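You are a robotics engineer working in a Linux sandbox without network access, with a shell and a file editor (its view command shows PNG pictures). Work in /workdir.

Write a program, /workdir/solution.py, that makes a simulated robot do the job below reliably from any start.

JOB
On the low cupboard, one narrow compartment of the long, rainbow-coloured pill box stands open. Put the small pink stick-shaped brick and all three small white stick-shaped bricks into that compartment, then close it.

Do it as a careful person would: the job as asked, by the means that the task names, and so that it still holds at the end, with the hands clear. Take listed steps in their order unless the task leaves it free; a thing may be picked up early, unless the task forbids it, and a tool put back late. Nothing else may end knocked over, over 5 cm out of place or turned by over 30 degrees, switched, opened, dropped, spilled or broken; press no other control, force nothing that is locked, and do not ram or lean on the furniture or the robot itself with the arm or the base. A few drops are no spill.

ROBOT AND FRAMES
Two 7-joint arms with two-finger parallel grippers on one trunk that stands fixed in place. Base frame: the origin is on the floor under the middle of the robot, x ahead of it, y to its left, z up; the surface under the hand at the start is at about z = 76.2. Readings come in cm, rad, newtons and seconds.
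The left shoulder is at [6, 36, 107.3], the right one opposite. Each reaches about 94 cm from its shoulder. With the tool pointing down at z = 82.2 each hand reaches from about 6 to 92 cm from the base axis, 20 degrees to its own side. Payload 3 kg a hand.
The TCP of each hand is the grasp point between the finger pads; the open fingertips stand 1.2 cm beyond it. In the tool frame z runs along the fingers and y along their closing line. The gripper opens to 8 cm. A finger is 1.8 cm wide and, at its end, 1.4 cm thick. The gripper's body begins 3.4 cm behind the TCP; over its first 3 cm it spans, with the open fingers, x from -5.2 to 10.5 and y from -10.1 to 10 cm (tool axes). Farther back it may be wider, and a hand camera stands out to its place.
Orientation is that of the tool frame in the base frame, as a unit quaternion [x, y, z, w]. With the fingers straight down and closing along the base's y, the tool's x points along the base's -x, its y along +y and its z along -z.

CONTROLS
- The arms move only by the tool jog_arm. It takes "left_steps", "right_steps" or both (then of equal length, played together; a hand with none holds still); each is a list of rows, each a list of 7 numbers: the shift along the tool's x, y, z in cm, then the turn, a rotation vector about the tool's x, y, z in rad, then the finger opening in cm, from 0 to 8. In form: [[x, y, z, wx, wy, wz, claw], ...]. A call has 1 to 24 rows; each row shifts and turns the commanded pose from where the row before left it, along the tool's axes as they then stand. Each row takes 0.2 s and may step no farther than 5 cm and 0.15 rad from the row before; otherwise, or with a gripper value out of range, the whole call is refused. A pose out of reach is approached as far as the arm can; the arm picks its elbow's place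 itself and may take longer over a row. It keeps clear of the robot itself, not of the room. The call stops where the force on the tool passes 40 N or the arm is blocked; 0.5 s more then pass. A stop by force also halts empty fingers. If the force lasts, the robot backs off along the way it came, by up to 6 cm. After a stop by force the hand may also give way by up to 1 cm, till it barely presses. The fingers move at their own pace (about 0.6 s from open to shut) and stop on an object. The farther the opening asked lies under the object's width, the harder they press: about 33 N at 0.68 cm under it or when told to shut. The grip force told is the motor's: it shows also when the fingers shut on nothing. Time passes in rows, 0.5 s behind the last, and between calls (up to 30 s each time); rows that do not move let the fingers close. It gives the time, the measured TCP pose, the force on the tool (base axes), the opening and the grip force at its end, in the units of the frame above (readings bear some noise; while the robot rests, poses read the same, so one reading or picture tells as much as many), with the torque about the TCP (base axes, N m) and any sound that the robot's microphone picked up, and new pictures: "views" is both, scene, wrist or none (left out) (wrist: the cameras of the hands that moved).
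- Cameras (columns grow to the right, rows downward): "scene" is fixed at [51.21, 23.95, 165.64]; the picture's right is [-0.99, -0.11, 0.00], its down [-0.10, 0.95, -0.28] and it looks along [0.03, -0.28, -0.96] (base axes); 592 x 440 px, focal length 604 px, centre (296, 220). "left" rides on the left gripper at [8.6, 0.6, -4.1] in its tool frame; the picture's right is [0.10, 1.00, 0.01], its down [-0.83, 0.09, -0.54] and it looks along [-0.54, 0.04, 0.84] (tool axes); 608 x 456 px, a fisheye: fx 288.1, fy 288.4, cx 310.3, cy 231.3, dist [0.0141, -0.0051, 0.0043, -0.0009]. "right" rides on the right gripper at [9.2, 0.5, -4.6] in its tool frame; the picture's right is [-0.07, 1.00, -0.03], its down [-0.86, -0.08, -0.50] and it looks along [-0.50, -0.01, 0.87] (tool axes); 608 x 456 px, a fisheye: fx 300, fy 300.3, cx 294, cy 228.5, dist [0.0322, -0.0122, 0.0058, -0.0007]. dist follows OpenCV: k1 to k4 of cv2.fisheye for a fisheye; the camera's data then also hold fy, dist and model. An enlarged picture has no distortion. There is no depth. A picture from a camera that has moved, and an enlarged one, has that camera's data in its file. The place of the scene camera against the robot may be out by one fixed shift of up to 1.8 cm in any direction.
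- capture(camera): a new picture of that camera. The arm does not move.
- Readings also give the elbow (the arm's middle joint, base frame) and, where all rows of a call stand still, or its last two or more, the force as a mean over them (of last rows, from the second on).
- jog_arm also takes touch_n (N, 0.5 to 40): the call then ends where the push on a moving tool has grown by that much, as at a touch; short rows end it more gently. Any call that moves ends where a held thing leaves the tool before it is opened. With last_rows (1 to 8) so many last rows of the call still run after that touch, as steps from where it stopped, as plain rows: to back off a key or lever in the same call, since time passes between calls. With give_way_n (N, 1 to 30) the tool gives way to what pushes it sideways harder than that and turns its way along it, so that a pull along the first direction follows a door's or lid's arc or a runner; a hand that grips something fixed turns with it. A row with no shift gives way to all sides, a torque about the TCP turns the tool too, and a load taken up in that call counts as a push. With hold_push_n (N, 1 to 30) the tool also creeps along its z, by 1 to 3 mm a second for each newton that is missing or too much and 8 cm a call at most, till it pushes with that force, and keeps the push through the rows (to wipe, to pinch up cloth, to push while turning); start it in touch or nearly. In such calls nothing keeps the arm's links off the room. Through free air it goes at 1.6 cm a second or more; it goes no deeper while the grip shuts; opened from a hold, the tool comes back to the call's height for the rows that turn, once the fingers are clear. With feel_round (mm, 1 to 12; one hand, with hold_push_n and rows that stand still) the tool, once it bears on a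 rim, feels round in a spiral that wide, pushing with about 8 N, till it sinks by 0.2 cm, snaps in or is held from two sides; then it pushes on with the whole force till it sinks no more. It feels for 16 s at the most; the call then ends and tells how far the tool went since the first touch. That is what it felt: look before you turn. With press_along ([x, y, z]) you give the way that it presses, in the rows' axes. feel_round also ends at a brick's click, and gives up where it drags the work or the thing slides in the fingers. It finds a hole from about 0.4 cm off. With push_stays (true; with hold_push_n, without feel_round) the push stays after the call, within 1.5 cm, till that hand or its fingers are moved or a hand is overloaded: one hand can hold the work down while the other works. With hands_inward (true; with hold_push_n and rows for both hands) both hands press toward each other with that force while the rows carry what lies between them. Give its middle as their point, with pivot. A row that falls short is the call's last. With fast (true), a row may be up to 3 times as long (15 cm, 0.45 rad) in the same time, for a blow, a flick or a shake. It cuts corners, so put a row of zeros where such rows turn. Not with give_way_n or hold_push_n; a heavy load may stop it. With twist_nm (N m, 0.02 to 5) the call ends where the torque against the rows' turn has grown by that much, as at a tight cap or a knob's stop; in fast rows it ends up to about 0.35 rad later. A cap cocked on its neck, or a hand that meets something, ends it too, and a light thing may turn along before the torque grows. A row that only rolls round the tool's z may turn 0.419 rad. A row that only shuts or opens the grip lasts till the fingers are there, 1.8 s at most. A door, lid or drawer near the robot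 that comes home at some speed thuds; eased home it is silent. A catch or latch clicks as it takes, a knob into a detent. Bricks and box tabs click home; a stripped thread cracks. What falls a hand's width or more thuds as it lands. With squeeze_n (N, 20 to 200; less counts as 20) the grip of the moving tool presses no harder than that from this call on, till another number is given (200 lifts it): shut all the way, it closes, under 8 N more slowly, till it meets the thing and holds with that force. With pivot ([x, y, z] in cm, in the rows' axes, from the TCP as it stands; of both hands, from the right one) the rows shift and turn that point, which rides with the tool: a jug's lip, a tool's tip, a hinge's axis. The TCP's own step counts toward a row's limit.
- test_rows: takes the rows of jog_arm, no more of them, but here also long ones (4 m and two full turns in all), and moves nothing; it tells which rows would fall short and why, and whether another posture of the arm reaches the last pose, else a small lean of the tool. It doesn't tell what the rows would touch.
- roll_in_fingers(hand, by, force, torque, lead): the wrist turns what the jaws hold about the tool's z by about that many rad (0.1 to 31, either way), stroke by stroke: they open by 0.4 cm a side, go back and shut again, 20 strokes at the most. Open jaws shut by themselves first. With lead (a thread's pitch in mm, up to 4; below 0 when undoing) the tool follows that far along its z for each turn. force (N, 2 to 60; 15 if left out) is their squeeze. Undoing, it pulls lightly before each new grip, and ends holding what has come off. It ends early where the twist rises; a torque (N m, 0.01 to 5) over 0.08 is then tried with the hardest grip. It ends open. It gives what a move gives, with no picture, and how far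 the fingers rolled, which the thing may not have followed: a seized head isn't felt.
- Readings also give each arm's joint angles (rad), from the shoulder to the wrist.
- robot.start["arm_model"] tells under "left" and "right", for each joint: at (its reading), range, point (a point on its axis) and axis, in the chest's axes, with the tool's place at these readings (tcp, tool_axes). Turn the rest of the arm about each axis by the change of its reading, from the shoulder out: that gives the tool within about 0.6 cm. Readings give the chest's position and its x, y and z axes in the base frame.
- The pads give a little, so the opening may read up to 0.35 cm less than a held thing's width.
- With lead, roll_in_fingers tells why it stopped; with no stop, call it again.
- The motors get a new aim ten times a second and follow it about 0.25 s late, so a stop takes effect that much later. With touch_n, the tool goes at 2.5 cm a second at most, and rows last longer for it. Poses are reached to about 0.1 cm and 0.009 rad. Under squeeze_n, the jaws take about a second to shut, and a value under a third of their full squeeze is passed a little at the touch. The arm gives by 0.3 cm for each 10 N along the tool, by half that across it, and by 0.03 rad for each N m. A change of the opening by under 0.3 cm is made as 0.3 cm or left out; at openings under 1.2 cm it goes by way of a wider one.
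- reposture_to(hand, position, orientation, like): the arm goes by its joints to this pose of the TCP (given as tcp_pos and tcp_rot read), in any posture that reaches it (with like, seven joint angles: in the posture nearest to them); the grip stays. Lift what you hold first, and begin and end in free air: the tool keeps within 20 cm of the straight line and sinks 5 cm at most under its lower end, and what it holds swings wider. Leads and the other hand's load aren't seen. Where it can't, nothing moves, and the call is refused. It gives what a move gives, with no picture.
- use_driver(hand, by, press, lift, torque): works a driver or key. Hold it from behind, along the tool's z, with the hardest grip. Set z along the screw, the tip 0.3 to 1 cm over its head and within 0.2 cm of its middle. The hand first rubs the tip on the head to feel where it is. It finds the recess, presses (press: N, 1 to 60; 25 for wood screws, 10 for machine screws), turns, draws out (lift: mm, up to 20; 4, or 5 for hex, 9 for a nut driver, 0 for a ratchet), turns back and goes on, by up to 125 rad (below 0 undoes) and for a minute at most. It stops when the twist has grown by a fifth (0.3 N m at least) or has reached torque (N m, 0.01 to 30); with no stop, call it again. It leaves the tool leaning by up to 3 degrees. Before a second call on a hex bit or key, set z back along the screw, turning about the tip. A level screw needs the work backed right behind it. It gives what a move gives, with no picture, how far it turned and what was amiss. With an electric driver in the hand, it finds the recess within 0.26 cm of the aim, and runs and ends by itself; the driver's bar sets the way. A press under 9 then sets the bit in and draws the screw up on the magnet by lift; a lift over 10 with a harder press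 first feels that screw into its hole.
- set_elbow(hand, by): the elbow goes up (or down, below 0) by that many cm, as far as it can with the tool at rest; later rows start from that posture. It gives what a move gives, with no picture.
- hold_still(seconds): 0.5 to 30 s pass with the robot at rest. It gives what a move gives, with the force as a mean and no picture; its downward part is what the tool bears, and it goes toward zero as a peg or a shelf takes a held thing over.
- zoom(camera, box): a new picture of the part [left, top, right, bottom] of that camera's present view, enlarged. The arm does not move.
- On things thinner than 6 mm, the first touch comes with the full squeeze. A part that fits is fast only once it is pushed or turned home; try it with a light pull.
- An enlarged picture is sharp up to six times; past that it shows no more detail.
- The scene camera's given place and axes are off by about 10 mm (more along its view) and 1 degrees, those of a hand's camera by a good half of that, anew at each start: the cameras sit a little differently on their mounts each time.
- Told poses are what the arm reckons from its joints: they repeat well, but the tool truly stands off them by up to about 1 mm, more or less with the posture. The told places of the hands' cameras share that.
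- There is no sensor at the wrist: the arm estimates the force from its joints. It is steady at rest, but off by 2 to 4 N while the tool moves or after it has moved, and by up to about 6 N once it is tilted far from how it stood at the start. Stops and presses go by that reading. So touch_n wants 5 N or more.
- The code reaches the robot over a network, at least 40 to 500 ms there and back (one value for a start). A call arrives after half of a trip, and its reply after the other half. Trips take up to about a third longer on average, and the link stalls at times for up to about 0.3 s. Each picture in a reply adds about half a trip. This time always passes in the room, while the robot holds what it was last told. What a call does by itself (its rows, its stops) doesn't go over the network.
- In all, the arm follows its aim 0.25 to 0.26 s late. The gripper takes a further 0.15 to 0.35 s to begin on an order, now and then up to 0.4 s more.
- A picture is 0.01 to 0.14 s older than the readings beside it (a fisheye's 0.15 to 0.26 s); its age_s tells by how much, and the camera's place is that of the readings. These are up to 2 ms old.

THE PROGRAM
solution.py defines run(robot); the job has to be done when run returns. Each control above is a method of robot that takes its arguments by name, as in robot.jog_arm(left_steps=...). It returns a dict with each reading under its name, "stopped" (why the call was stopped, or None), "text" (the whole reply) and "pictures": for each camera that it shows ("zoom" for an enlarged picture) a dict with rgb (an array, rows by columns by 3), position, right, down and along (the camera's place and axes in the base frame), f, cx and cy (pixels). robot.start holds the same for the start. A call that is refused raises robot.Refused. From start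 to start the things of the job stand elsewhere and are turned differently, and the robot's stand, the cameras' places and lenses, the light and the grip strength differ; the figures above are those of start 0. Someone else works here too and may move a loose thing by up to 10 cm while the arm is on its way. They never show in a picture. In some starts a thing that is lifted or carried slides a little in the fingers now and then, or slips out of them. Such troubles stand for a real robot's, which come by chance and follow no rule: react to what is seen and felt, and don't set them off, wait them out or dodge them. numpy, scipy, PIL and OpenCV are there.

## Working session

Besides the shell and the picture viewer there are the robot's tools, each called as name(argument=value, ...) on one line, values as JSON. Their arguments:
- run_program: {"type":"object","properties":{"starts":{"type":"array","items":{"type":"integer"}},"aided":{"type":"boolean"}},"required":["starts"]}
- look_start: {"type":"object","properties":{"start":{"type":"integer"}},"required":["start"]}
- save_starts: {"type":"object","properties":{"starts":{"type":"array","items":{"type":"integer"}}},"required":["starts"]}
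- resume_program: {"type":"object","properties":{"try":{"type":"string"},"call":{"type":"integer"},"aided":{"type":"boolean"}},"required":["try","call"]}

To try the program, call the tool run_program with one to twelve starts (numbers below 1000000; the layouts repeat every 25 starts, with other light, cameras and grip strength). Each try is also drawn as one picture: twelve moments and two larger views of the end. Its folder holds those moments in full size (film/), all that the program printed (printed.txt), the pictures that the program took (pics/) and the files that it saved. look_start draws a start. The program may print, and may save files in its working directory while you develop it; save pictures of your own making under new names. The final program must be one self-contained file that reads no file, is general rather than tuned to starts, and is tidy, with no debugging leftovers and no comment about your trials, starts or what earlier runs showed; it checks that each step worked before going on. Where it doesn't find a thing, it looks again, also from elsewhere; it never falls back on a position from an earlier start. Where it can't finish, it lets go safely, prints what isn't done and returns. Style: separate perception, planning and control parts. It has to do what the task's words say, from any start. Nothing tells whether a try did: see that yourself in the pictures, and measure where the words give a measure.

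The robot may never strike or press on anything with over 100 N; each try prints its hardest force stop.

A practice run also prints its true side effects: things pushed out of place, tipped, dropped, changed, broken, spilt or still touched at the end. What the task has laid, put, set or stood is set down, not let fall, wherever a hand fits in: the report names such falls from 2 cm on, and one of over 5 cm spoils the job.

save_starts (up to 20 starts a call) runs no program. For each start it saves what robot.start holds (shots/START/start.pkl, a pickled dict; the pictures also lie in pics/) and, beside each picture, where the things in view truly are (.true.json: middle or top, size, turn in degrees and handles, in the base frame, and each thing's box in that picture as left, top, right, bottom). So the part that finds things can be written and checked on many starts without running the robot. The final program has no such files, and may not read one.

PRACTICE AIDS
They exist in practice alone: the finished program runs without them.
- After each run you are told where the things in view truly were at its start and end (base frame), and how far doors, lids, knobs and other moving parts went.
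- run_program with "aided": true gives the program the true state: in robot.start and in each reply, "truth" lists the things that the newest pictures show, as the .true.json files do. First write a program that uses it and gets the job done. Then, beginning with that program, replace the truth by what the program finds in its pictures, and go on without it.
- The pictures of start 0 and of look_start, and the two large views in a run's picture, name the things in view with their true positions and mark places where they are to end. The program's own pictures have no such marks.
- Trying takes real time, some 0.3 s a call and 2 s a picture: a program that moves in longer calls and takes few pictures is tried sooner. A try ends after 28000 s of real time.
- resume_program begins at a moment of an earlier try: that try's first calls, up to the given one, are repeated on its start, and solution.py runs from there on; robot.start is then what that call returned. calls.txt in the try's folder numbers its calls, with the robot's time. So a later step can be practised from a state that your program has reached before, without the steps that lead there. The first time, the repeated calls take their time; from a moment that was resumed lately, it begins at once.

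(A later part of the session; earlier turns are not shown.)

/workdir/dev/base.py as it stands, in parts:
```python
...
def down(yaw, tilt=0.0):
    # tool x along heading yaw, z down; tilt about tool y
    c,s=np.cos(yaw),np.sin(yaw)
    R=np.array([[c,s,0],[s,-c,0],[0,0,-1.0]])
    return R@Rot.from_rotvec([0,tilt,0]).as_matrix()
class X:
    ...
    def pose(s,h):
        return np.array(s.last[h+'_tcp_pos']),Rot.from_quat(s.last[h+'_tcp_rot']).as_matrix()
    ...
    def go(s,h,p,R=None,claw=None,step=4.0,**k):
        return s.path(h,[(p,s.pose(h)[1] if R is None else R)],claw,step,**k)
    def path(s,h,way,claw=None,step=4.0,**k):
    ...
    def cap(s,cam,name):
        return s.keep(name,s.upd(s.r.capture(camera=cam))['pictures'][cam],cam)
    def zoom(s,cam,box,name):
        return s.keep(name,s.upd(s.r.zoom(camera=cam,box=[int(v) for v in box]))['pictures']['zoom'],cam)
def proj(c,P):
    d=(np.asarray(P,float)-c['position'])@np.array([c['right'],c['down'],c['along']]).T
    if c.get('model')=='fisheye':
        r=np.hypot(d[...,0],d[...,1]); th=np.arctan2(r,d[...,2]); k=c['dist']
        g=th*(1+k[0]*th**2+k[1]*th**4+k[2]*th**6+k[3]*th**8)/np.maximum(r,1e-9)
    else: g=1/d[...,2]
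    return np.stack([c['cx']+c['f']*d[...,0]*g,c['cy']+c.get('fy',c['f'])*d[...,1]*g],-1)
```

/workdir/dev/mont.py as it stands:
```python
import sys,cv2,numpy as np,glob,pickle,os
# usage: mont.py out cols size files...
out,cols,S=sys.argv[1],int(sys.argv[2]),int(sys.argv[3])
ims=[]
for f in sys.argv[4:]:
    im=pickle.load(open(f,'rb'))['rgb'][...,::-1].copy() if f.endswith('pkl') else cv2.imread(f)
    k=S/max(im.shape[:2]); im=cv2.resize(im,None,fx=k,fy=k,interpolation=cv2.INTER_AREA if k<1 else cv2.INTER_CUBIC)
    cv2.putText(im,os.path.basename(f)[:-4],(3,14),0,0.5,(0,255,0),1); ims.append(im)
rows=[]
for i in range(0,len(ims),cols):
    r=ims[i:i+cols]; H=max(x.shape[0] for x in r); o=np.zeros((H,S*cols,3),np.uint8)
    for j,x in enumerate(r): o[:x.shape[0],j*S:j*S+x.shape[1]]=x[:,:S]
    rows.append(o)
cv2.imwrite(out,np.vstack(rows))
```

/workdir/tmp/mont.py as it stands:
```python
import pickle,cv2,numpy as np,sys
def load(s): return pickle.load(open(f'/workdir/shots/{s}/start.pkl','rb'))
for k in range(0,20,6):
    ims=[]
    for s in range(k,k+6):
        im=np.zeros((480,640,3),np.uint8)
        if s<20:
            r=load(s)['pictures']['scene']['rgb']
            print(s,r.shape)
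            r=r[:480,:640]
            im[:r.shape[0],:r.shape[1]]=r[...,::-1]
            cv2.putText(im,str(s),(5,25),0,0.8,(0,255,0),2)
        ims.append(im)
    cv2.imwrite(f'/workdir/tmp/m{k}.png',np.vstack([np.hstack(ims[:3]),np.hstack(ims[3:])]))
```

run_program(starts=[5,19], aided=true)

```text
start 5: the program ran to its end; ended at 85 s after 50 calls; force stops 0; side effects: none; picture: runs/004_start5/film.png
truly, at the start (base frame, cm): four-stud brick middle [61.0, -18.2, 75.3], turned -44.0 degrees; parts box top [58.5, 1.8, 75.2], turned 77.0 degrees; four-stud brick middle [53.1, -9.4, 75.3], turned -156.0 degrees; four-stud brick middle [67.3, -5.2, 75.3], turned -107.0 degrees; four-stud brick middle [62.3, -7.6, 75.3], turned 133.0 degrees; flip middle [55.2, 2.6, 79.1], turned to 125.0 degrees (shut 0.0, open 125.0); wide brick middle [62.6, 21.9, 75.7], turned 147.0 degrees; flip middle [56.8, -5.8, 77.4], turned to -0.0 degrees (shut 0.0, open 125.0); three-stud brick middle [64.5, 23.6, 75.7], turned 119.0 degrees; square brick middle [59.9, 24.6, 75.7], turned 123.0 degrees; square brick middle [61.8, 26.0, 75.7], turned 121.0 degrees; flip middle [60.4, 9.3, 77.4], turned to -0.0 degrees (shut 0.0, open 125.0); wide brick middle [66.1, 25.2, 75.7], turned 140.0 degrees; sorting tray middle [61.8, 26.3, 76.1], turned 133.0 degrees; square brick middle [63.6, 28.0, 75.7], turned 120.0 degrees; wide brick middle [57.2, 27.3, 75.7], turned 126.0 degrees
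truly, at the end (base frame, cm): parts box top [58.7, 1.7, 75.2], turned 77.0 degrees; flip middle [58.8, 1.7, 77.4], turned to -0.0 degrees (shut 0.0, open 125.0); flip middle [58.2, -0.9, 77.4], turned to -0.0 degrees (shut 0.0, open 125.0); flip middle [59.4, 4.2, 77.4], turned to -0.0 degrees (shut 0.0, open 125.0); pill box middle [58.7, 1.7, 76.1], turned 77.0 degrees; flip middle [57.6, -3.4, 77.4], turned to -0.0 degrees (shut 0.0, open 125.0); flip middle [60.0, 6.7, 77.4], turned to -0.0 degrees (shut 0.0, open 125.0); flip middle [57.0, -5.9, 77.4], turned to -0.0 degrees (shut 0.0, open 125.0); flip middle [60.6, 9.3, 77.4], turned to -0.0 degrees (shut 0.0, open 125.0); closed brick ring middle [75.1, 12.0, 75.3], turned -79.0 degrees; kitchen scale tare button middle [43.5, 6.1, 76.9], slid to -0.0 (shut 0.0, open 0.2); wide brick middle [62.6, 21.9, 75.7], turned 147.0 degrees; brick roof slab middle [83.5, 3.6, 75.3], turned -73.0 degrees; three-stud brick middle [64.5, 23.6, 75.7], turned 119.0 degrees; square brick middle [59.9, 24.6, 75.7], turned 123.0 degrees; kitchen scale middle [43.8, 16.3, 75.9], turned -34.0 degrees
truly, parts that move: flip turns from 0 (shut) to 125 (open) degrees: 125 at the start, 125 to 125 on the way, 125 at the end; flip turns from 0 (shut) to 125 (open) degrees: -0 at the start, -0 to -0 on the way, -0 at the end; flip turns from 0 (shut) to 125 (open) degrees: -0 at the start, -0 to -0 on the way, -0 at the end; flip turns from 0 (shut) to 125 (open) degrees: -0 at the start, -0 to -0 on the way, -0 at the end; flip turns from 0 (shut) to 125 (open) degrees: -0 at the start, -0 to -0 on the way, -0 at the end; flip turns from 0 (shut) to 125 (open) degrees: -0 at the start, -0 to -0 on the way, -0 at the end; flip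 turns from 0 (shut) to 125 (open) degrees: -0 at the start, -0 to -0 on the way, -0 at the end; kitchen scale tare button slides from 0 (shut) to 2 (open) mm: -0 at the start, -0 to -0 on the way, -0 at the end
table 1.230000000000004
grip at 0.27 0.58
rim 2.5799999999999983
drop box [0. 0. 0.] 0.0 lid [125.0] [([-0.68, -0.16, 0.7], 4, 0, 1.0)]
[]
grip at 0.29 0.58
drop box [0. 0. 0.] 0.0 lid [125.0] [([-0.68, -0.16, 0.7], 4, 0, 1.0), ([0.73, -0.04, 0.7], -2, 0, 1.0)]
[]
grip at 0.17 0.58
drop box [0. 0. 0.] 0.0 lid [125.0] [([-0.78, -0.18, 0.7], 6, 0, 1.0), ([0.85, -0.11, 0.7], 0, 0, 1.0), ([0.1, 0.02, 0.8], 6, 90, 1.1)]
[]
grip at 0.20 0.58
drop box [0. 0. 0.] 0.0 lid [125.0] [([-0.78, -0.18, 0.7], 6, 0, 1.0), ([0.85, -0.11, 0.7], 0, 0, 1.0), ([0.0, 0.0, 0.8], 6, 90, 1.1), ([-0.19, 0.37, 1.4], -3, 0, 1.7)]
[]
lid press z -0.03 F [-0.8, -1.1, 2.7] box [ 0.2 -0.1  0. ] 0.0 lid [-0.0] []
[]
lid press z -0.03 F [-1.4, -0.8, 2.8] box [ 0.2 -0.1  0. ] 0.0 lid [-0.0] []
[]
end box [ 0.2 -0.1  0. ] 0.0 lid [-0.0] [([-0.76, -0.28, 0.7], 6, 0, 1.0), ([0.87, -0.21, 0.7], 0, 0, 1.0), ([0.02, -0.1, 0.8], 6, 90, 1.1), ([-0.14, 0.17, 1.4], -3, 0, 1.7)]

start 19: the program ran to its end; ended at 82 s after 50 calls; force stops 0; side effects: none; picture: runs/004_start19/film.png
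truly, at the start (base frame, cm): four-stud brick middle [61.5, -1.1, 75.4], turned -9.0 degrees; parts box top [63.7, -18.9, 75.3], turned -43.0 degrees; four-stud brick middle [51.6, -0.3, 75.4], turned 109.0 degrees; four-stud brick middle [71.3, -6.8, 75.4], turned -139.0 degrees; four-stud brick middle [57.0, -4.4, 75.4], turned 128.0 degrees; flip middle [66.0, -16.4, 79.2], turned to 125.0 degrees (shut 0.0, open 125.0); closed brick ring middle [66.6, 16.7, 75.4], turned -33.0 degrees; wide brick middle [59.9, 24.9, 75.8], turned 142.0 degrees; three-stud brick middle [61.9, 26.5, 75.8], turned 114.0 degrees; wide brick middle [63.7, 27.9, 75.8], turned 135.0 degrees; lid middle [80.3, -34.6, 91.8], turned -7.0 degrees; square brick middle [57.4, 27.9, 75.8], turned 118.0 degrees; brick roof slab middle [78.6, 6.7, 75.4], turned -103.0 degrees; square brick middle [59.4, 29.1, 75.8], turned 116.0 degrees; sorting tray middle [59.5, 29.3, 76.2], turned 128.0 degrees; square brick middle [61.4, 30.9, 75.8], turned 115.0 degrees
truly, at the end (base frame, cm): four-stud brick middle [63.1, -18.3, 75.8], turned 47.0 degrees; parts box top [63.7, -18.9, 75.3], turned -43.0 degrees; four-stud brick middle [64.2, -19.2, 75.8], turned -135.0 degrees; four-stud brick middle [72.7, 1.2, 75.4], turned -136.0 degrees; four-stud brick middle [63.8, -18.5, 76.2], turned -134.0 degrees; flip middle [63.6, -19.0, 77.5], turned to -0.0 degrees (shut 0.0, open 125.0); flip middle [61.7, -17.2, 77.5], turned to -0.0 degrees (shut 0.0, open 125.0); flip middle [65.5, -20.8, 77.5], turned to -0.0 degrees (shut 0.0, open 125.0); pill box middle [63.7, -18.9, 76.2], turned -43.0 degrees; flip middle [59.8, -15.5, 77.5], turned to -0.0 degrees (shut 0.0, open 125.0); flip middle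 [67.4, -22.5, 77.5], turned to -0.0 degrees (shut 0.0, open 125.0); flip middle [57.9, -13.7, 77.5], turned to -0.0 degrees (shut 0.0, open 125.0); flip middle [69.3, -24.3, 77.5], turned to -0.0 degrees (shut 0.0, open 125.0); four-stud brick middle [85.2, -6.4, 75.8], turned 124.0 degrees; glass storage jar middle [80.3, -34.6, 83.3], turned -7.0 degrees; square brick middle [88.6, -11.2, 75.8], turned 123.0 degrees
truly, parts that move: flip turns from 0 (shut) to 125 (open) degrees: 125 at the start, 125 to 125 on the way, 125 at the end; flip turns from 0 (shut) to 125 (open) degrees: 125 at the start, 125 to 125 on the way, 125 at the end; flip turns from 0 (shut) to 125 (open) degrees: -0 at the start, -0 to -0 on the way, -0 at the end; flip turns from 0 (shut) to 125 (open) degrees: -0 at the start, -0 to -0 on the way, -0 at the end; flip turns from 0 (shut) to 125 (open) degrees: -0 at the start, -0 to -0 on the way, -0 at the end; flip turns from 0 (shut) to 125 (open) degrees: -0 at the start, -0 to -0 on the way, -0 at the end; flip turns from 0 (shut) to 125 (open) degrees: -0 at the start, -0 to -0 on the way, -0 at the end; flip turns from 0 (shut) to 125 (open) degrees: -0 at the start, -0 to -0 on the way, -0 at the end
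table 1.230000000000004
grip at 0.25 0.58
rim 2.549999999999997
drop box [0. 0. 0.] 0.0 lid [125.0] [([-0.77, 0.1, 0.7], 0, 0, 1.0)]
[]
grip at 0.21 0.58
drop box [0. 0. 0.] 0.0 lid [125.0] [([-0.77, 0.1, 0.7], 0, 0, 1.0), ([0.5, 0.19, 0.7], -2, 0, 1.0)]
[]
grip at 0.25 0.0
drop box [0. 0. 0.] 0.0 lid [125.0] [([-0.77, 0.1, 0.7], 0, 0, 1.0), ([0.5, 0.19, 0.7], -2, 0, 1.0)]
[]
grip at 0.21 0.58
drop box [0. 0. 0.] 0.0 lid [125.0] [([-0.77, 0.1, 0.7], 0, 0, 1.0), ([0.57, 0.12, 0.7], -2, 0, 1.0), ([-0.13, 0.43, 1.1], -1, 133, 1.6)]
[]
lid press z 0.00 F [-0.5, -0.9, 2.0] box [-0.1  0.   0. ] 0.0 lid [-0.0] []
[]
lid press z -0.01 F [-0.3, -1.1, 1.8] box [0. 0. 0.] 0.0 lid [-0.0] []
[]
end box [0. 0. 0.] 0.0 lid [-0.0] [([-0.85, 0.03, 0.7], 0, 0, 1.0), ([0.57, 0.12, 0.7], -2, 0, 1.0), ([-0.2, 0.36, 1.1], -1, 134, 1.6)]
```

```bash
cd /workdir; grep -h '^\[' runs/004*/moves.txt | sort | uniq -c | cut -c1-250; cat dev/base.py > solution.py; cat >> solution.py <<'E'
def run(robot):
    import io,contextlib
    x=X(robot); sc=robot.start['pictures']['scene']
    log=[];J=[]
    extra=lambda r:[l for l in r['text'].split('\n') if not l.startswith(('left_','right_','chest','clock'))]
    with contextlib.redirect_stdout(open('moves.txt','w')):
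      for h,sg in(('left',1),('right',-1)):
        x.go(h,[38,sg*22,116],down(np.pi)); pic=x.cap(h,'lookout')
        p,R=x.pose(h)
        for s in(-1,1):
            u,v=proj(pic,p+R@[0,s*4.7,0.2]); x.zoom(h,[u-60,min(v,395)-60,u+60,min(v,395)+60],'finger')
      x.go('left',[28,52,112],down(np.pi+0.6))
      h='right'
      for a in (-115,-25,65,155):
        x.path(h,[([52,-8,100],down(np.pi+np.radians(a-30))),([52,-8,95],down(np.pi+np.radians(a)))]) if a>-100 else x.go(h,[52,-8,100],down(np.pi+np.radians(a)))
        p,R=x.pose(h); u,v=proj(sc,p+[0,0,8]); v=max(v,110); u=max(u,148)
        x.zoom('scene',[u-148,v-110,u+148,v+110],'hand')
      x.path(h,[([50,-8,105],down(np.pi+1)),([50,-8,105],down(np.pi))])
      r=robot.test_rows(right_steps=[[-20,0,0,0,0,0,8],[-20,0,0,0,0,0,8]]); log.append(str(r))
      r=robot.test_rows(right_steps=[[-5,0,0,0,0,0,8],[0,0,0,0,0,0.5,8]]); log.append(str(r))
      r=robot.test_rows(right_steps=[[0,0,0,0,0,-2,8],[0,0,0,0,0,-2,8]]); log.append(str(r))
      rng=np.random.default_rng(0)
      for i in range(40):
        p=[rng.uniform(35,58),rng.uniform(-35,5),rng.uniform(101,106)]
        r=x.go(h,p,down(np.pi+rng.uniform(-1.5,1.5),rng.uniform(-0.3,0.7)))
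        J.append({k:v for k,v in r.items() if k not in('pictures','truth')})
    pickle.dump((J,robot.start['arm_model']),open('J.pkl','wb'))
    print('\n'.join(l[:700] for l in log))
E
```

```text
      2 ["stopped in row 10 (left hand): the force on the tool changed by as much as was asked; the commanded pose now lies on the row's line, as far along as the tool got"]
      1 ["stopped in row 10 (right hand): the force on the tool changed by as much as was asked; the commanded pose now lies on the row's line, as far along as the tool got"]
      1 ["stopped in row 11 (right hand): the force on the tool changed by as much as was asked; the commanded pose now lies on the row's line, as far along as the tool got"]
      1 ["stopped in row 14 (right hand): the force on the tool changed by as much as was asked; the commanded pose now lies on the row's line, as far along as the tool got"]
      1 ["stopped in row 15 (left hand): the force on the tool changed by as much as was asked; the commanded pose now lies on the row's line, as far along as the tool got"]
      1 ["stopped in row 7 (left hand): the force on the tool changed by as much as was asked; the commanded pose now lies on the row's line, as far along as the tool got"]
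      1 ["stopped in row 8 (right hand): the force on the tool changed by as much as was asked; the commanded pose now lies on the row's line, as far along as the tool got"]
     72 []
```

run_program(starts=[7])

```text
start 7: the program ran to its end; ended at 134 s after 61 calls; force stops 0; side effects: none; picture: runs/005_start7/film.png
truly, at the start (base frame, cm): four-stud brick middle [70.2, 8.8, 76.0], turned 162.0 degrees; parts box top [68.7, 1.0, 75.8], turned 124.0 degrees; four-stud brick middle [58.4, 5.7, 76.0], turned 135.0 degrees; four-stud brick middle [71.4, -12.5, 76.0], turned -162.0 degrees; four-stud brick middle [58.0, 1.4, 76.0], turned 135.0 degrees; flip middle [65.9, -0.9, 79.8], turned to 125.0 degrees (shut 0.0, open 125.0); flip middle [73.1, -5.4, 78.1], turned to -0.0 degrees (shut 0.0, open 125.0); flip middle [71.7, -3.2, 78.1], turned to -0.0 degrees (shut 0.0, open 125.0); wide brick middle [57.2, 30.8, 76.4], turned 149.0 degrees; square brick middle [54.4, 33.5, 76.4], turned 125.0 degrees; flip middle [70.2, -1.1, 78.1], turned to -0.0 degrees (shut 0.0, open 125.0); three-stud brick middle [59.0, 32.6, 76.4], turned 121.0 degrees; square brick middle [56.2, 34.9, 76.4], turned 124.0 degrees; sorting tray middle [56.2, 35.2, 76.8], turned 135.0 degrees; wide brick middle [51.6, 36.0, 76.4], turned 128.0 degrees; wide brick middle [60.6, 34.3, 76.4], turned 142.0 degrees
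truly, at the end (base frame, cm): four-stud brick middle [70.2, 8.8, 76.0], turned 162.0 degrees; parts box top [68.7, 1.0, 75.8], turned 124.0 degrees; four-stud brick middle [58.4, 5.7, 76.0], turned 135.0 degrees; four-stud brick middle [71.4, -12.5, 76.0], turned -162.0 degrees; four-stud brick middle [58.0, 1.4, 76.0], turned 135.0 degrees; flip middle [65.9, -0.9, 79.8], turned to 125.0 degrees (shut 0.0, open 125.0)
truly, parts that move: flip turns from 0 (shut) to 125 (open) degrees: 125 at the start, 125 to 125 on the way, 125 at the end; flip turns from 0 (shut) to 125 (open) degrees: -0 at the start, -0 to -0 on the way, -0 at the end; flip turns from 0 (shut) to 125 (open) degrees: -0 at the start, -0 to -0 on the way, -0 at the end; flip turns from 0 (shut) to 125 (open) degrees: -0 at the start, -0 to -0 on the way, -0 at the end; flip turns from 0 (shut) to 125 (open) degrees: -0 at the start, -0 to -0 on the way, -0 at the end; flip turns from 0 (shut) to 125 (open) degrees: -0 at the start, -0 to -0 on the way, -0 at the end; flip turns from 0 (shut) to 125 (open) degrees: -0 at the start, -0 to -0 on the way, -0 at the end; kitchen scale tare button slides from 0 (shut) to 2 (open) mm: -0 at the start, -0 to -0 on the way, -0 at the end
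{'stopped': None, 'text': 'right hand would fall short: row 2 (row 2: the arm is stretched; short by 10.9 cm and 0.0 rad; no clear posture reaches the last pose from here)', 'right hand would fall short': 'row 2 (row 2: the arm is stretched; short by 10.9 cm and 0.0 rad; no clear posture reaches the last pose from here)', 'pictures': {}}
{'stopped': None, 'text': 'every row is in reach', 'every row is in reach': '', 'pictures': {}}
{'stopped': None, 'text': 'every row is in reach', 'every row is in reach': '', 'pictures': {}}
```

```bash
cd /workdir/runs/005_start7; python3 ../../dev/mont.py ../../tmp/a.png 4 480 p001* p002* p003* p004*  p007* p008* p009* p010*; python3 -c "
import pickle,numpy as np
J,M=pickle.load(open('J.pkl','rb'))
for r in J[:40]: print(r['right_joint angles'],[l[:200] for l in r['text'].split('\n') if not l.startswith(('left_','right_','chest','clock','right joints'))] or '')
"; awk '{print}' moves.txt | grep -o 'err.*F' | head -12
```

```text
[-1.436, -0.984, 1.278, 2.381, 1.307, 1.717, 0.742] 
[-1.918, -0.883, 1.876, 1.391, 0.738, 2.082, -0.162] 
[-1.745, -0.918, 1.293, 2.175, 1.129, 1.765, 0.588] 
[-0.908, -1.267, 1.255, 2.204, 1.204, 1.733, 0.581] 
[-0.911, -1.038, 0.988, 2.587, 0.574, 1.59, -0.874] 
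[-1.258, -0.941, 1.585, 1.658, 0.833, 1.843, -0.319] 
[-1.293, -0.895, 1.428, 2.155, 0.747, 1.456, -0.901] 
[-0.759, -0.92, 1.107, 2.431, 0.761, 1.342, -1.407] 
[-1.227, -1.086, 1.225, 2.314, 0.993, 1.576, 0.028] 
[-1.7, -0.845, 1.419, 2.087, 1.171, 1.775, 0.623] 
[-1.417, -1.175, 1.237, 2.218, 1.089, 1.6, 0.764] 
[-0.742, -1.44, 1.117, 2.581, 0.977, 1.485, 0.567] 
[-0.981, -0.93, 1.117, 2.571, 0.866, 1.257, -0.693] 
[-1.143, -1.077, 1.176, 2.438, 0.976, 1.23, -0.084] 
[-1.229, -0.78, 1.7, 1.822, 0.623, 1.398, -1.073] 
[-0.834, -0.738, 1.264, 2.234, 0.583, 1.323, -1.237] 
[-1.215, -0.714, 1.454, 2.121, 0.66, 1.304, -0.923] 
[-1.311, -0.883, 1.408, 2.044, 1.229, 1.648, 0.929] 
[-1.951, -1.127, 2.072, 0.822, 0.49, 2.094, -0.709] 
[-1.548, -0.686, 1.6, 1.976, 0.216, 1.374, -1.257] 
[-0.798, -0.696, 0.949, 2.506, 0.639, 1.152, -1.527] 
[-1.157, -0.922, 1.162, 2.353, 1.185, 1.63, 0.925] 
[-1.478, -0.749, 1.155, 2.353, 1.016, 1.597, 0.677] 
[-0.923, -0.782, 1.51, 2.199, 1.072, 1.037, -0.972] 
[-0.813, -1.009, 1.073, 2.482, 0.88, 1.358, -0.428] 
[-0.883, -1.244, 1.326, 2.183, 1.15, 1.569, 1.164] 
[-1.04, -0.942, 1.279, 2.243, 0.913, 1.381, -0.363] 
[-0.887, -0.759, 1.415, 2.143, 0.724, 1.283, -1.183] 
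[-1.126, -1.112, 1.253, 2.204, 1.096, 1.613, 0.808] 
[-1.995, -0.707, 1.7, 1.782, 0.621, 1.845, -0.216] 
[-0.559, -1.143, 1.004, 2.759, 0.913, 1.335, -0.693] 
[-1.115, -0.771, 1.613, 2.066, 1.07, 1.072, -1.065] 
[-0.904, -0.913, 1.319, 2.321, 0.443, 1.356, -1.391] 
[-0.843, -0.916, 1.066, 2.482, 0.585, 1.361, -1.346] 
[-1.126, -0.986, 1.445, 2.091, 1.445, 1.758, 0.899] 
[-1.388, -0.885, 1.632, 1.747, 0.489, 1.581, -1.173] 
[-1.62, -0.927, 1.56, 1.936, 0.651, 1.639, -0.831] 
[-0.986, -1.107, 1.119, 2.379, 0.801, 1.758, -0.51] 
[-1.094, -1.133, 1.114, 2.543, 1.4, 1.974, 0.737] 
[-1.094, -0.763, 1.119, 2.452, 0.429, 1.133, -1.744] 
err [-0.06  0.01  0.01] [0.    0.004 0.   ] F
err [-0.04  0.05 -0.05] [ 0.002  0.004 -0.002] F
err [-0.13 -0.07  0.04] [0.001 0.003 0.001] F
err [-0.02  0.03  0.06] [ 0.004 -0.002 -0.   ] F
err [ 0.05  0.01 -0.04] [-0.001 -0.006  0.005] F
err [-0.02  0.01  0.02] [-0.001 -0.003  0.002] F
err [-0.02 -0.01 -0.01] [-0.    -0.002 -0.003] F
err [-0.03 -0.01  0.08] [ 0.002  0.002 -0.004] F
err [ 0.02  0.03 -0.08] [-0.007 -0.     0.002] F
err [ 0.08 -0.03  0.04] [-0.    -0.001 -0.002] F
err [-0.01  0.03 -0.06] [ 0.005 -0.005  0.004] F
err [ 0.09 -0.11 -0.16] [-0.001  0.004 -0.005] F
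```

View /workdir/tmp/a.png

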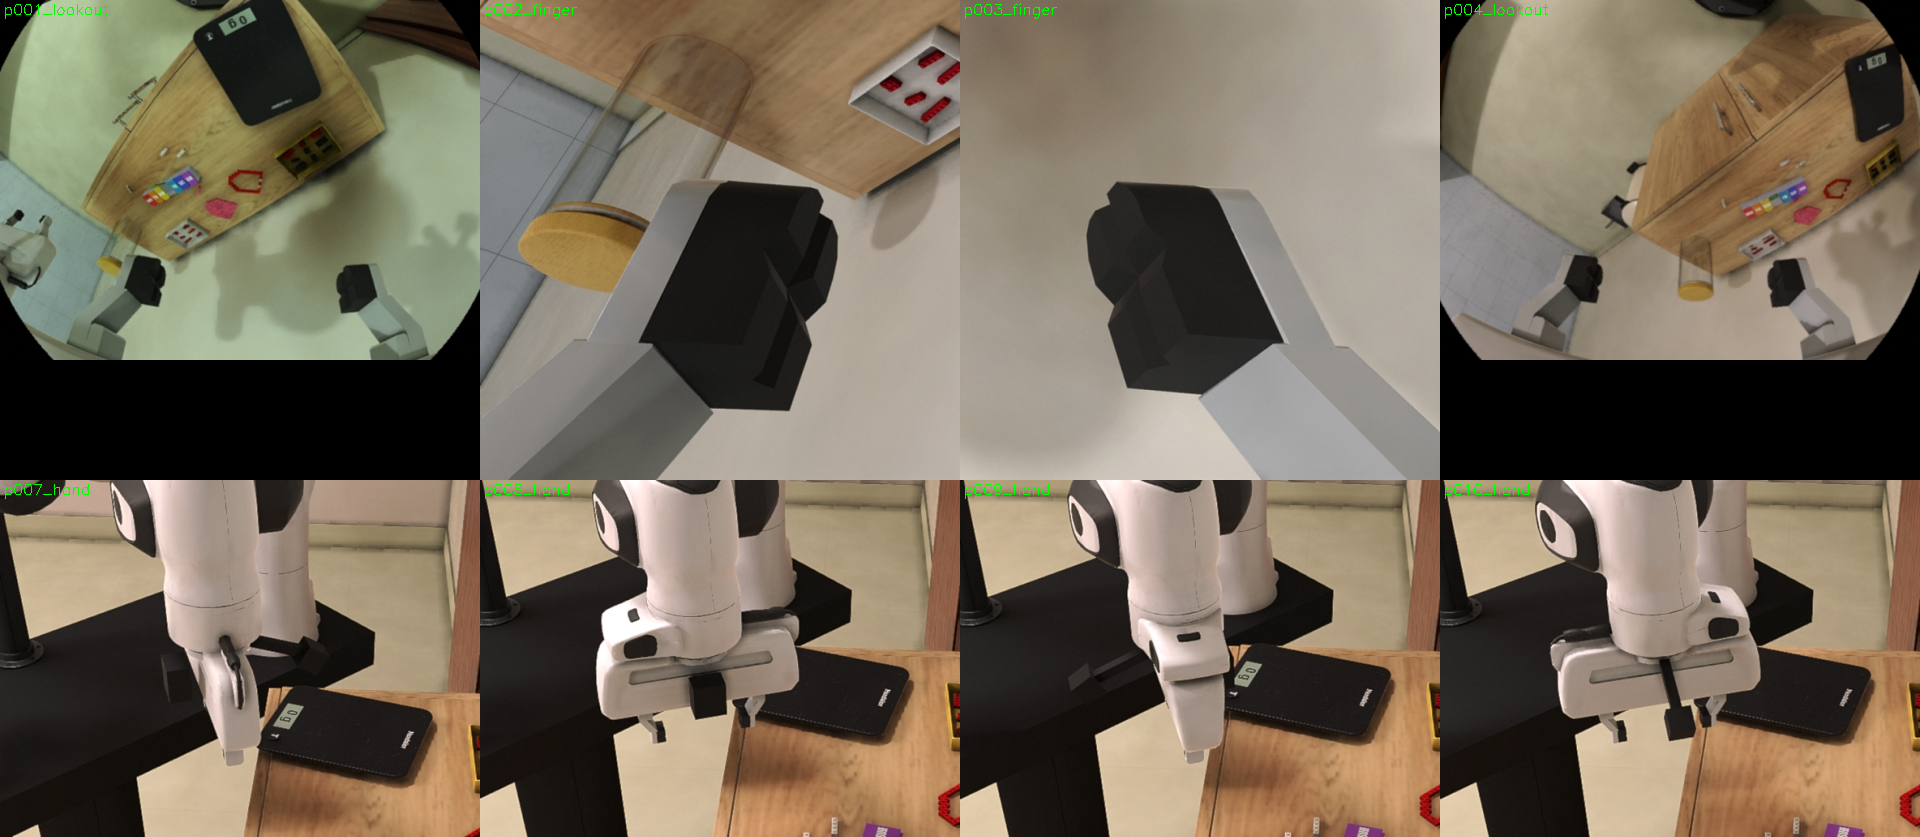

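```bash
cd /workdir; cat > dev/iktest.py <<'E'
import pickle,numpy as np
from scipy.spatial.transform import Rotation as Rot
J,M=pickle.load(open('runs/005_start7/J.pkl','rb'))
m=M['right']; chest=np.array(J[0]['chest position'])
def fk(q):
    R=np.eye(3);t=chest.copy();P=[];A=[]
    for i in range(7):
        p=np.array(m['point'][i]);a=np.array(m['axis'][i]);a/=np.linalg.norm(a)
        P.append(R@p+t);A.append(R@a)
        r=Rot.from_rotvec(a*(q[i]-m['at'][i])).as_matrix()
        t=t+R@(p-r@p);R=R@r
    return R@m['tcp']+t,R@np.array(m['tool_axes']).T,np.array(P),np.array(A)
def sim(q,p1,R1,W=np.ones(7),pull=0,home=None):
    p0,R0,_,_=fk(q);w=Rot.from_matrix(R0.T@R1).as_rotvec()
    n=int(np.ceil(max(np.linalg.norm(p1-p0)/4,np.linalg.norm(w)/.14)))
    for s in np.linspace(0,1,n+1)[1:]:
        pt=p0+(p1-p0)*s;Rt=R0@Rot.from_rotvec(w*s).as_matrix()
        for it in range(4):
            p,R,P,A=fk(q)
            Jm=np.vstack([np.cross(A,p-P).T/100,A.T])*W
            e=np.r_[(pt-p)/100,Rot.from_matrix(Rt@R.T).as_rotvec()]
            Ji=np.linalg.pinv(Jm)
            q=q+W*(Ji@e)
            if pull and it==0: q=q+(np.eye(7)-Ji@Jm)@(home-q)*pull
    return q
rg=np.array(m['range'])
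for name,kw in [('plain',{})]+[(f'mid{p}',dict(pull=p,home=rg.mean(1))) for p in(.01,.03,.1,.3)]+[(f'home{p}',dict(pull=p,home=np.array(m['at']))) for p in(.003,.01,.03)]:
    E=[];E0=[];Wr=[]
    for a,b in zip(J[:-1],J[1:]):
        q=sim(np.array(a['right_joint angles']),np.array(b['right_tcp_pos']),Rot.from_quat(b['right_tcp_rot']).as_matrix(),**kw)
        P=fk(q)[2];Pb=fk(np.array(b['right_joint angles']))[2]
        E.append(np.linalg.norm(P[3]-Pb[3])*np.sign(P[3][1]-Pb[3][1]));Wr.append(np.linalg.norm(P[4]-Pb[4]))
        E0.append(fk(np.array(b['right_joint angles']))[0]-b['right_tcp_pos'])
    print(name,np.round([np.mean(E),np.std(E),np.abs(E).max(),np.max(Wr)],2))
print(np.mean(E0,0),np.std(E0,0))
print([r['right_elbow'] for r in J[:6]])
import glob
for f in sorted(glob.glob('runs/005_start7/p0*pkl'))[3:]:
    s=pickle.load(open(f,'rb'))['state'];print(s['right_joint angles'],s['left_joint angles'])
E
python3 dev/iktest.py
```

```text
plain [-0.08  0.56  2.12  0.28]
mid0.01 [-1.77  1.3   5.04  1.12]
mid0.03 [-4.7   3.35 13.74  2.69]
mid0.1 [-11.27   7.16  28.24   5.49]
mid0.3 [-19.42   7.96  32.63   5.77]
home0.003 [-0.9   0.69  2.2   0.47]
home0.01 [-2.7   1.7   7.    1.55]
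home0.03 [-7.25  4.86 26.    6.5 ]
[-0.02173406  0.01628923  0.00964106] [0.02478158 0.04386897 0.02686489]
[[10.49, -10.19, 126.8], [22.21, -14.19, 125.39], [17.9, -14.01, 128.31], [-5.92, -8.0, 119.2], [-3.79, -12.12, 127.28], [6.01, -9.09, 125.79]]
[0.298, -0.677, 0.091, 2.47, 0.058, 1.344, 0.358] [0.162, -0.684, 0.195, 2.463, 0.127, 1.356, 0.286]
[0.298, -0.677, 0.091, 2.47, 0.058, 1.344, 0.358] [0.162, -0.684, 0.195, 2.463, 0.127, 1.356, 0.286]
[0.298, -0.677, 0.091, 2.47, 0.058, 1.344, 0.358] [0.162, -0.684, 0.195, 2.463, 0.127, 1.356, 0.286]
[-1.251, -1.302, 1.384, 2.089, 1.246, 1.59, 1.78] [-0.298, -0.988, -0.25, 2.721, -0.215, 1.396, 0.199]
[-1.244, -1.148, 1.546, 2.133, 1.194, 1.375, 0.229] [-0.298, -0.988, -0.25, 2.721, -0.216, 1.396, 0.197]
[-1.236, -0.935, 1.623, 2.154, 1.035, 1.203, -1.264] [-0.298, -0.988, -0.25, 2.721, -0.216, 1.396, 0.197]
[-1.272, -0.641, 1.744, 2.187, 0.778, 0.99, -2.684] [-0.298, -0.988, -0.25, 2.721, -0.216, 1.396, 0.197]
```

```bash
cd /workdir; mkdir -p src; cat > src/10_view.py <<'E'
# ======================================================================================
# Perception: cameras
# ======================================================================================

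class View:
    """A picture together with the camera that took it."""

    def __init__(self, picture, position=None, axes=None):
        self.rgb = np.asarray(picture["rgb"], np.float32)
        self.position = np.array(picture["position"] if position is None else position, float)
        told = [picture["right"], picture["down"], picture["along"]]
        self.axes = np.array(told if axes is None else axes, float)
        self.focal = np.array([picture["f"], picture.get("fy", picture["f"])])
        self.centre = np.array([picture["cx"], picture["cy"]]) - 0.5
        self.dist = picture["dist"] if picture.get("model") == "fisheye" else None
        self.size = np.array(self.rgb.shape[1::-1])
        self.usable = np.ones(self.rgb.shape[:2], np.uint8)

    def project(self, points):
        """Pixels of base-frame points; those behind the camera land far outside."""
        local = (np.asarray(points, float) - self.position) @ self.axes.T
        if self.dist is None:
            gain = 1.0 / np.maximum(local[..., 2], 1e-3)
        else:
            radius = np.maximum(np.hypot(local[..., 0], local[..., 1]), 1e-9)
            angle = np.arctan2(radius, local[..., 2])
            bend = 1 + sum(k * angle ** (2 * i + 2) for i, k in enumerate(self.dist))
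            gain = np.where(angle < FISHEYE_LIMIT, angle * bend, 50.0) / radius
        return np.clip(self.centre + self.focal * local[..., :2] * gain[..., None], -2e4, 2e4)

    def on_plane(self, pixels, height):
        """Where the rays through pixels of an undistorted picture meet a level plane."""
        flat = (np.asarray(pixels, float) - self.centre) / self.focal
        rays = flat @ self.axes[:2] + self.axes[2]
        return self.position + rays * (height - self.position[2]) / rays[..., 2:]

    def sees(self, points):
        return read(self.usable, self.project(points), cv2.INTER_NEAREST) > 0

    def hide(self, corners):
        """Marks the part of the picture that a convex body covers as not usable."""
        pixels = self.project(corners)
        pixels = pixels[np.abs(pixels).max(axis=1) < 5000]
        if len(pixels) > 2:
            cv2.fillConvexPoly(self.usable, cv2.convexHull(pixels.astype(np.int32)), 0)


def read(image, pixels, interpolation=cv2.INTER_LINEAR):
    """Values of an image at an array of pixels; zero outside it."""
    pixels = np.asarray(pixels, np.float32)
    table = pixels.reshape(-1, pixels.shape[-2] if pixels.ndim > 1 else 1, 2)
    values = cv2.remap(image, np.ascontiguousarray(table), None, interpolation)
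    return values.reshape(pixels.shape[:-1] + image.shape[2:])


class Grid:
    """A level raster in the base frame: its columns run along x and its rows along y."""

    def __init__(self, low, high, step):
        self.low, self.step = np.array(low[:2], float), step
        x, y = np.meshgrid(np.arange(low[0], high[0], step), np.arange(low[1], high[1], step))
        self.xy = np.dstack([x, y])

    def cells(self, xy):
        return (np.asarray(xy)[..., :2] - self.low) / self.step

    def place(self, cells):
        return self.low + np.asarray(cells) * self.step

    def picture(self, view, height):
        """A view redrawn as seen from straight above, and where it holds anything."""
        pixels = view.project(at_height(self.xy, height))
        return read(view.rgb, pixels), read(view.usable, pixels, cv2.INTER_NEAREST) > 0


E
cat > dev/ortho0.py <<'E'
import pickle,json,numpy as np,cv2
FISHEYE_LIMIT=1.08
def at_height(xy,z):
    xy=np.asarray(xy,float)[...,:2]; return np.concatenate([xy,np.broadcast_to(z,xy.shape[:-1])[...,None]],-1)
exec(open('src/10_view.py').read())
g=Grid((15,-95),(115,70),0.8)
rows=[]
for s in (1,3,4,9,12,13,17,18,19):
    d=pickle.load(open(f'shots/{s}/start.pkl','rb'))
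    rows.append(np.hstack([g.picture(View(d['pictures'][c]),76)[0] for c in('scene','left','right')]))
cv2.imwrite('tmp/a.png',np.vstack([np.hstack(rows[i:i+3]) for i in (0,3,6)])[...,::-1].astype(np.uint8))
for s in range(0,20,2):
    d=pickle.load(open(f'shots/{s}/start.pkl','rb'))
    for c in('left','right'):
        p=d['pictures'][c]; m=p['rgb'].max(2)>3; yy,xx=np.nonzero(~m); r=np.hypot(xx-p['cx'],yy-p['cy']); r2=np.hypot(xx-304,yy-228)
        R=np.diag([-1,1,-1.])
        print(s,c,p['f'],np.percentile(r,2).round(0),np.percentile(r2,2).round(0),np.round(R@(p['position']-d[c+'_tcp_pos']),1),np.round(R@p['along'],2),end=' | ')
    print()
E
python3 dev/ortho0.py
```

```text
0 left 288.1 329.0 323.0 [ 8.5  0.6 -4.1] [-0.54  0.04  0.84] | 0 right 300.0 348.0 340.0 [ 9.2  0.5 -4.6] [-0.5  -0.01  0.87] | 
2 left 298.4 337.0 323.0 [ 8.6 -0.4 -4.4] [-0.52  0.02  0.85] | 2 right 302.2 352.0 344.0 [ 9.  -0.1 -4.2] [-0.58  0.03  0.82] | 
4 left 298.3 347.0 340.0 [ 8.7 -0.5 -4.6] [-0.59  0.01  0.81] | 4 right 276.2 333.0 330.0 [ 8.7  0.4 -4.6] [-0.55  0.04  0.83] | 
6 left 263.5 324.0 312.0 [ 8.3  0.1 -4.3] [-0.56  0.03  0.83] | 6 right 278.8 327.0 321.0 [ 9.1 -0.1 -4.6] [-0.55 -0.06  0.83] | 
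8 left 264.6 311.0 310.0 [ 8.4  0.4 -4.4] [-0.57 -0.01  0.82] | 8 right 265.3 310.0 301.0 [ 8.6 -0.3 -4.5] [-0.56 -0.05  0.82] | 
10 left 293.1 336.0 327.0 [ 8.3 -0.1 -4.4] [-0.49 -0.03  0.87] | 10 right 282.3 323.0 322.0 [ 9.1  0.2 -4.4] [-0.55  0.01  0.84] | 
12 left 299.3 345.0 343.0 [ 9.  -0.  -4.6] [-0.58  0.05  0.81] | 12 right 292.3 236.0 235.0 [ 8.7 -0.3 -4.4] [-0.49 -0.05  0.87] | 
14 left 268.9 324.0 317.0 [ 9.2 -0.1 -4.6] [-0.57 -0.02  0.82] | 14 right 284.6 326.0 324.0 [ 9.1 -0.5 -4.5] [-0.59  0.05  0.8 ] | 
16 left 283.6 331.0 330.0 [ 9.   0.1 -4. ] [-0.61 -0.05  0.79] | 16 right 301.8 345.0 340.0 [ 8.7  0.  -4.6] [-0.53 -0.04  0.84] | 
18 left 270.2 320.0 313.0 [ 8.8 -0.2 -4.7] [-0.62  0.06  0.78] | 18 right 292.5 328.0 320.0 [ 9.  -0.6 -4.8] [-0.5  -0.04  0.86] | 
```

View /workdir/tmp/a.png

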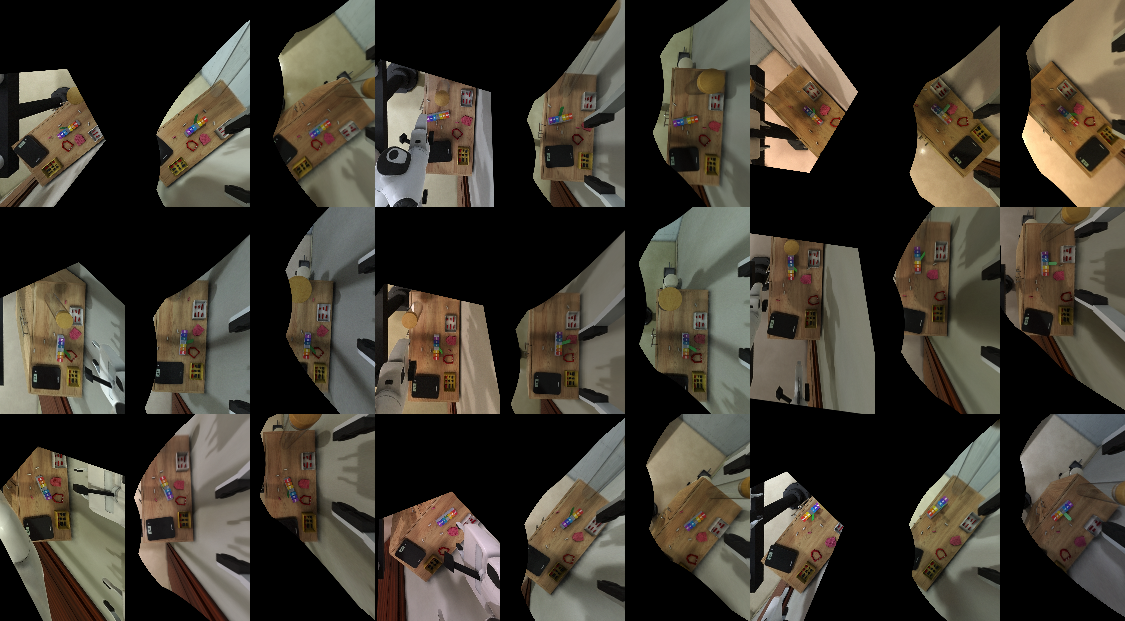

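```bash
cd /workdir; cat > dev/fing.py <<'E'
import pickle,glob,numpy as np,cv2
from scipy.spatial.transform import Rotation as Rot
FISHEYE_LIMIT=1.12
exec(open('src/10_view.py').read())
ims=[]
for f in sorted(glob.glob('runs/005_start7/p*finger.pkl')):
    d=pickle.load(open(f,'rb'));h=d['cam'];s=d['state']
    p=np.array(s[h+'_tcp_pos']);R=Rot.from_quat(s[h+'_tcp_rot']).as_matrix()
    v=View(d,R.T@(d['position']-p),np.array([d['right'],d['down'],d['along']])@R)
    sg=1 if d['cx']<300 else -1
    print(f,v.position.round(2),v.focal,v.centre)
    Y,Z=np.meshgrid(np.arange(3,6.5,.01),np.arange(2.5,-1.5,-.01))
    a=read(v.rgb,v.project(np.dstack([0*Y+.875,sg*Y,Z])))
    Y,X=np.meshgrid(np.arange(3,6.5,.01),np.arange(2,-2,-.01))
    b=read(v.rgb,v.project(np.dstack([X,sg*Y,0*X-.56])))
    im=(255*(np.vstack([a,b])/255)**.6).astype(np.uint8).copy()
    for k in range(0,800,50): im[k,::4]=(0,255,0)
    for k in range(0,350,50): im[::4,k]=(0,255,0)
    ims.append(im)
cv2.imwrite('tmp/a.png',np.hstack(ims)[...,::-1])
E
python3 dev/fing.py
```

```text
runs/005_start7/p002_finger.pkl [ 8.85 -0.4  -4.4 ] [1008.8 1008.8] [ 822.8 -165.9]
runs/005_start7/p003_finger.pkl [ 8.86 -0.39 -4.43] [896.5 896.5] [-265.4 -170.5]
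runs/005_start7/p005_finger.pkl [ 8.92  0.18 -4.3 ] [976.9 976.9] [ 819.9 -192.3]
runs/005_start7/p006_finger.pkl [ 8.9   0.16 -4.32] [865.7 865.7] [-257.5 -181.7]
```

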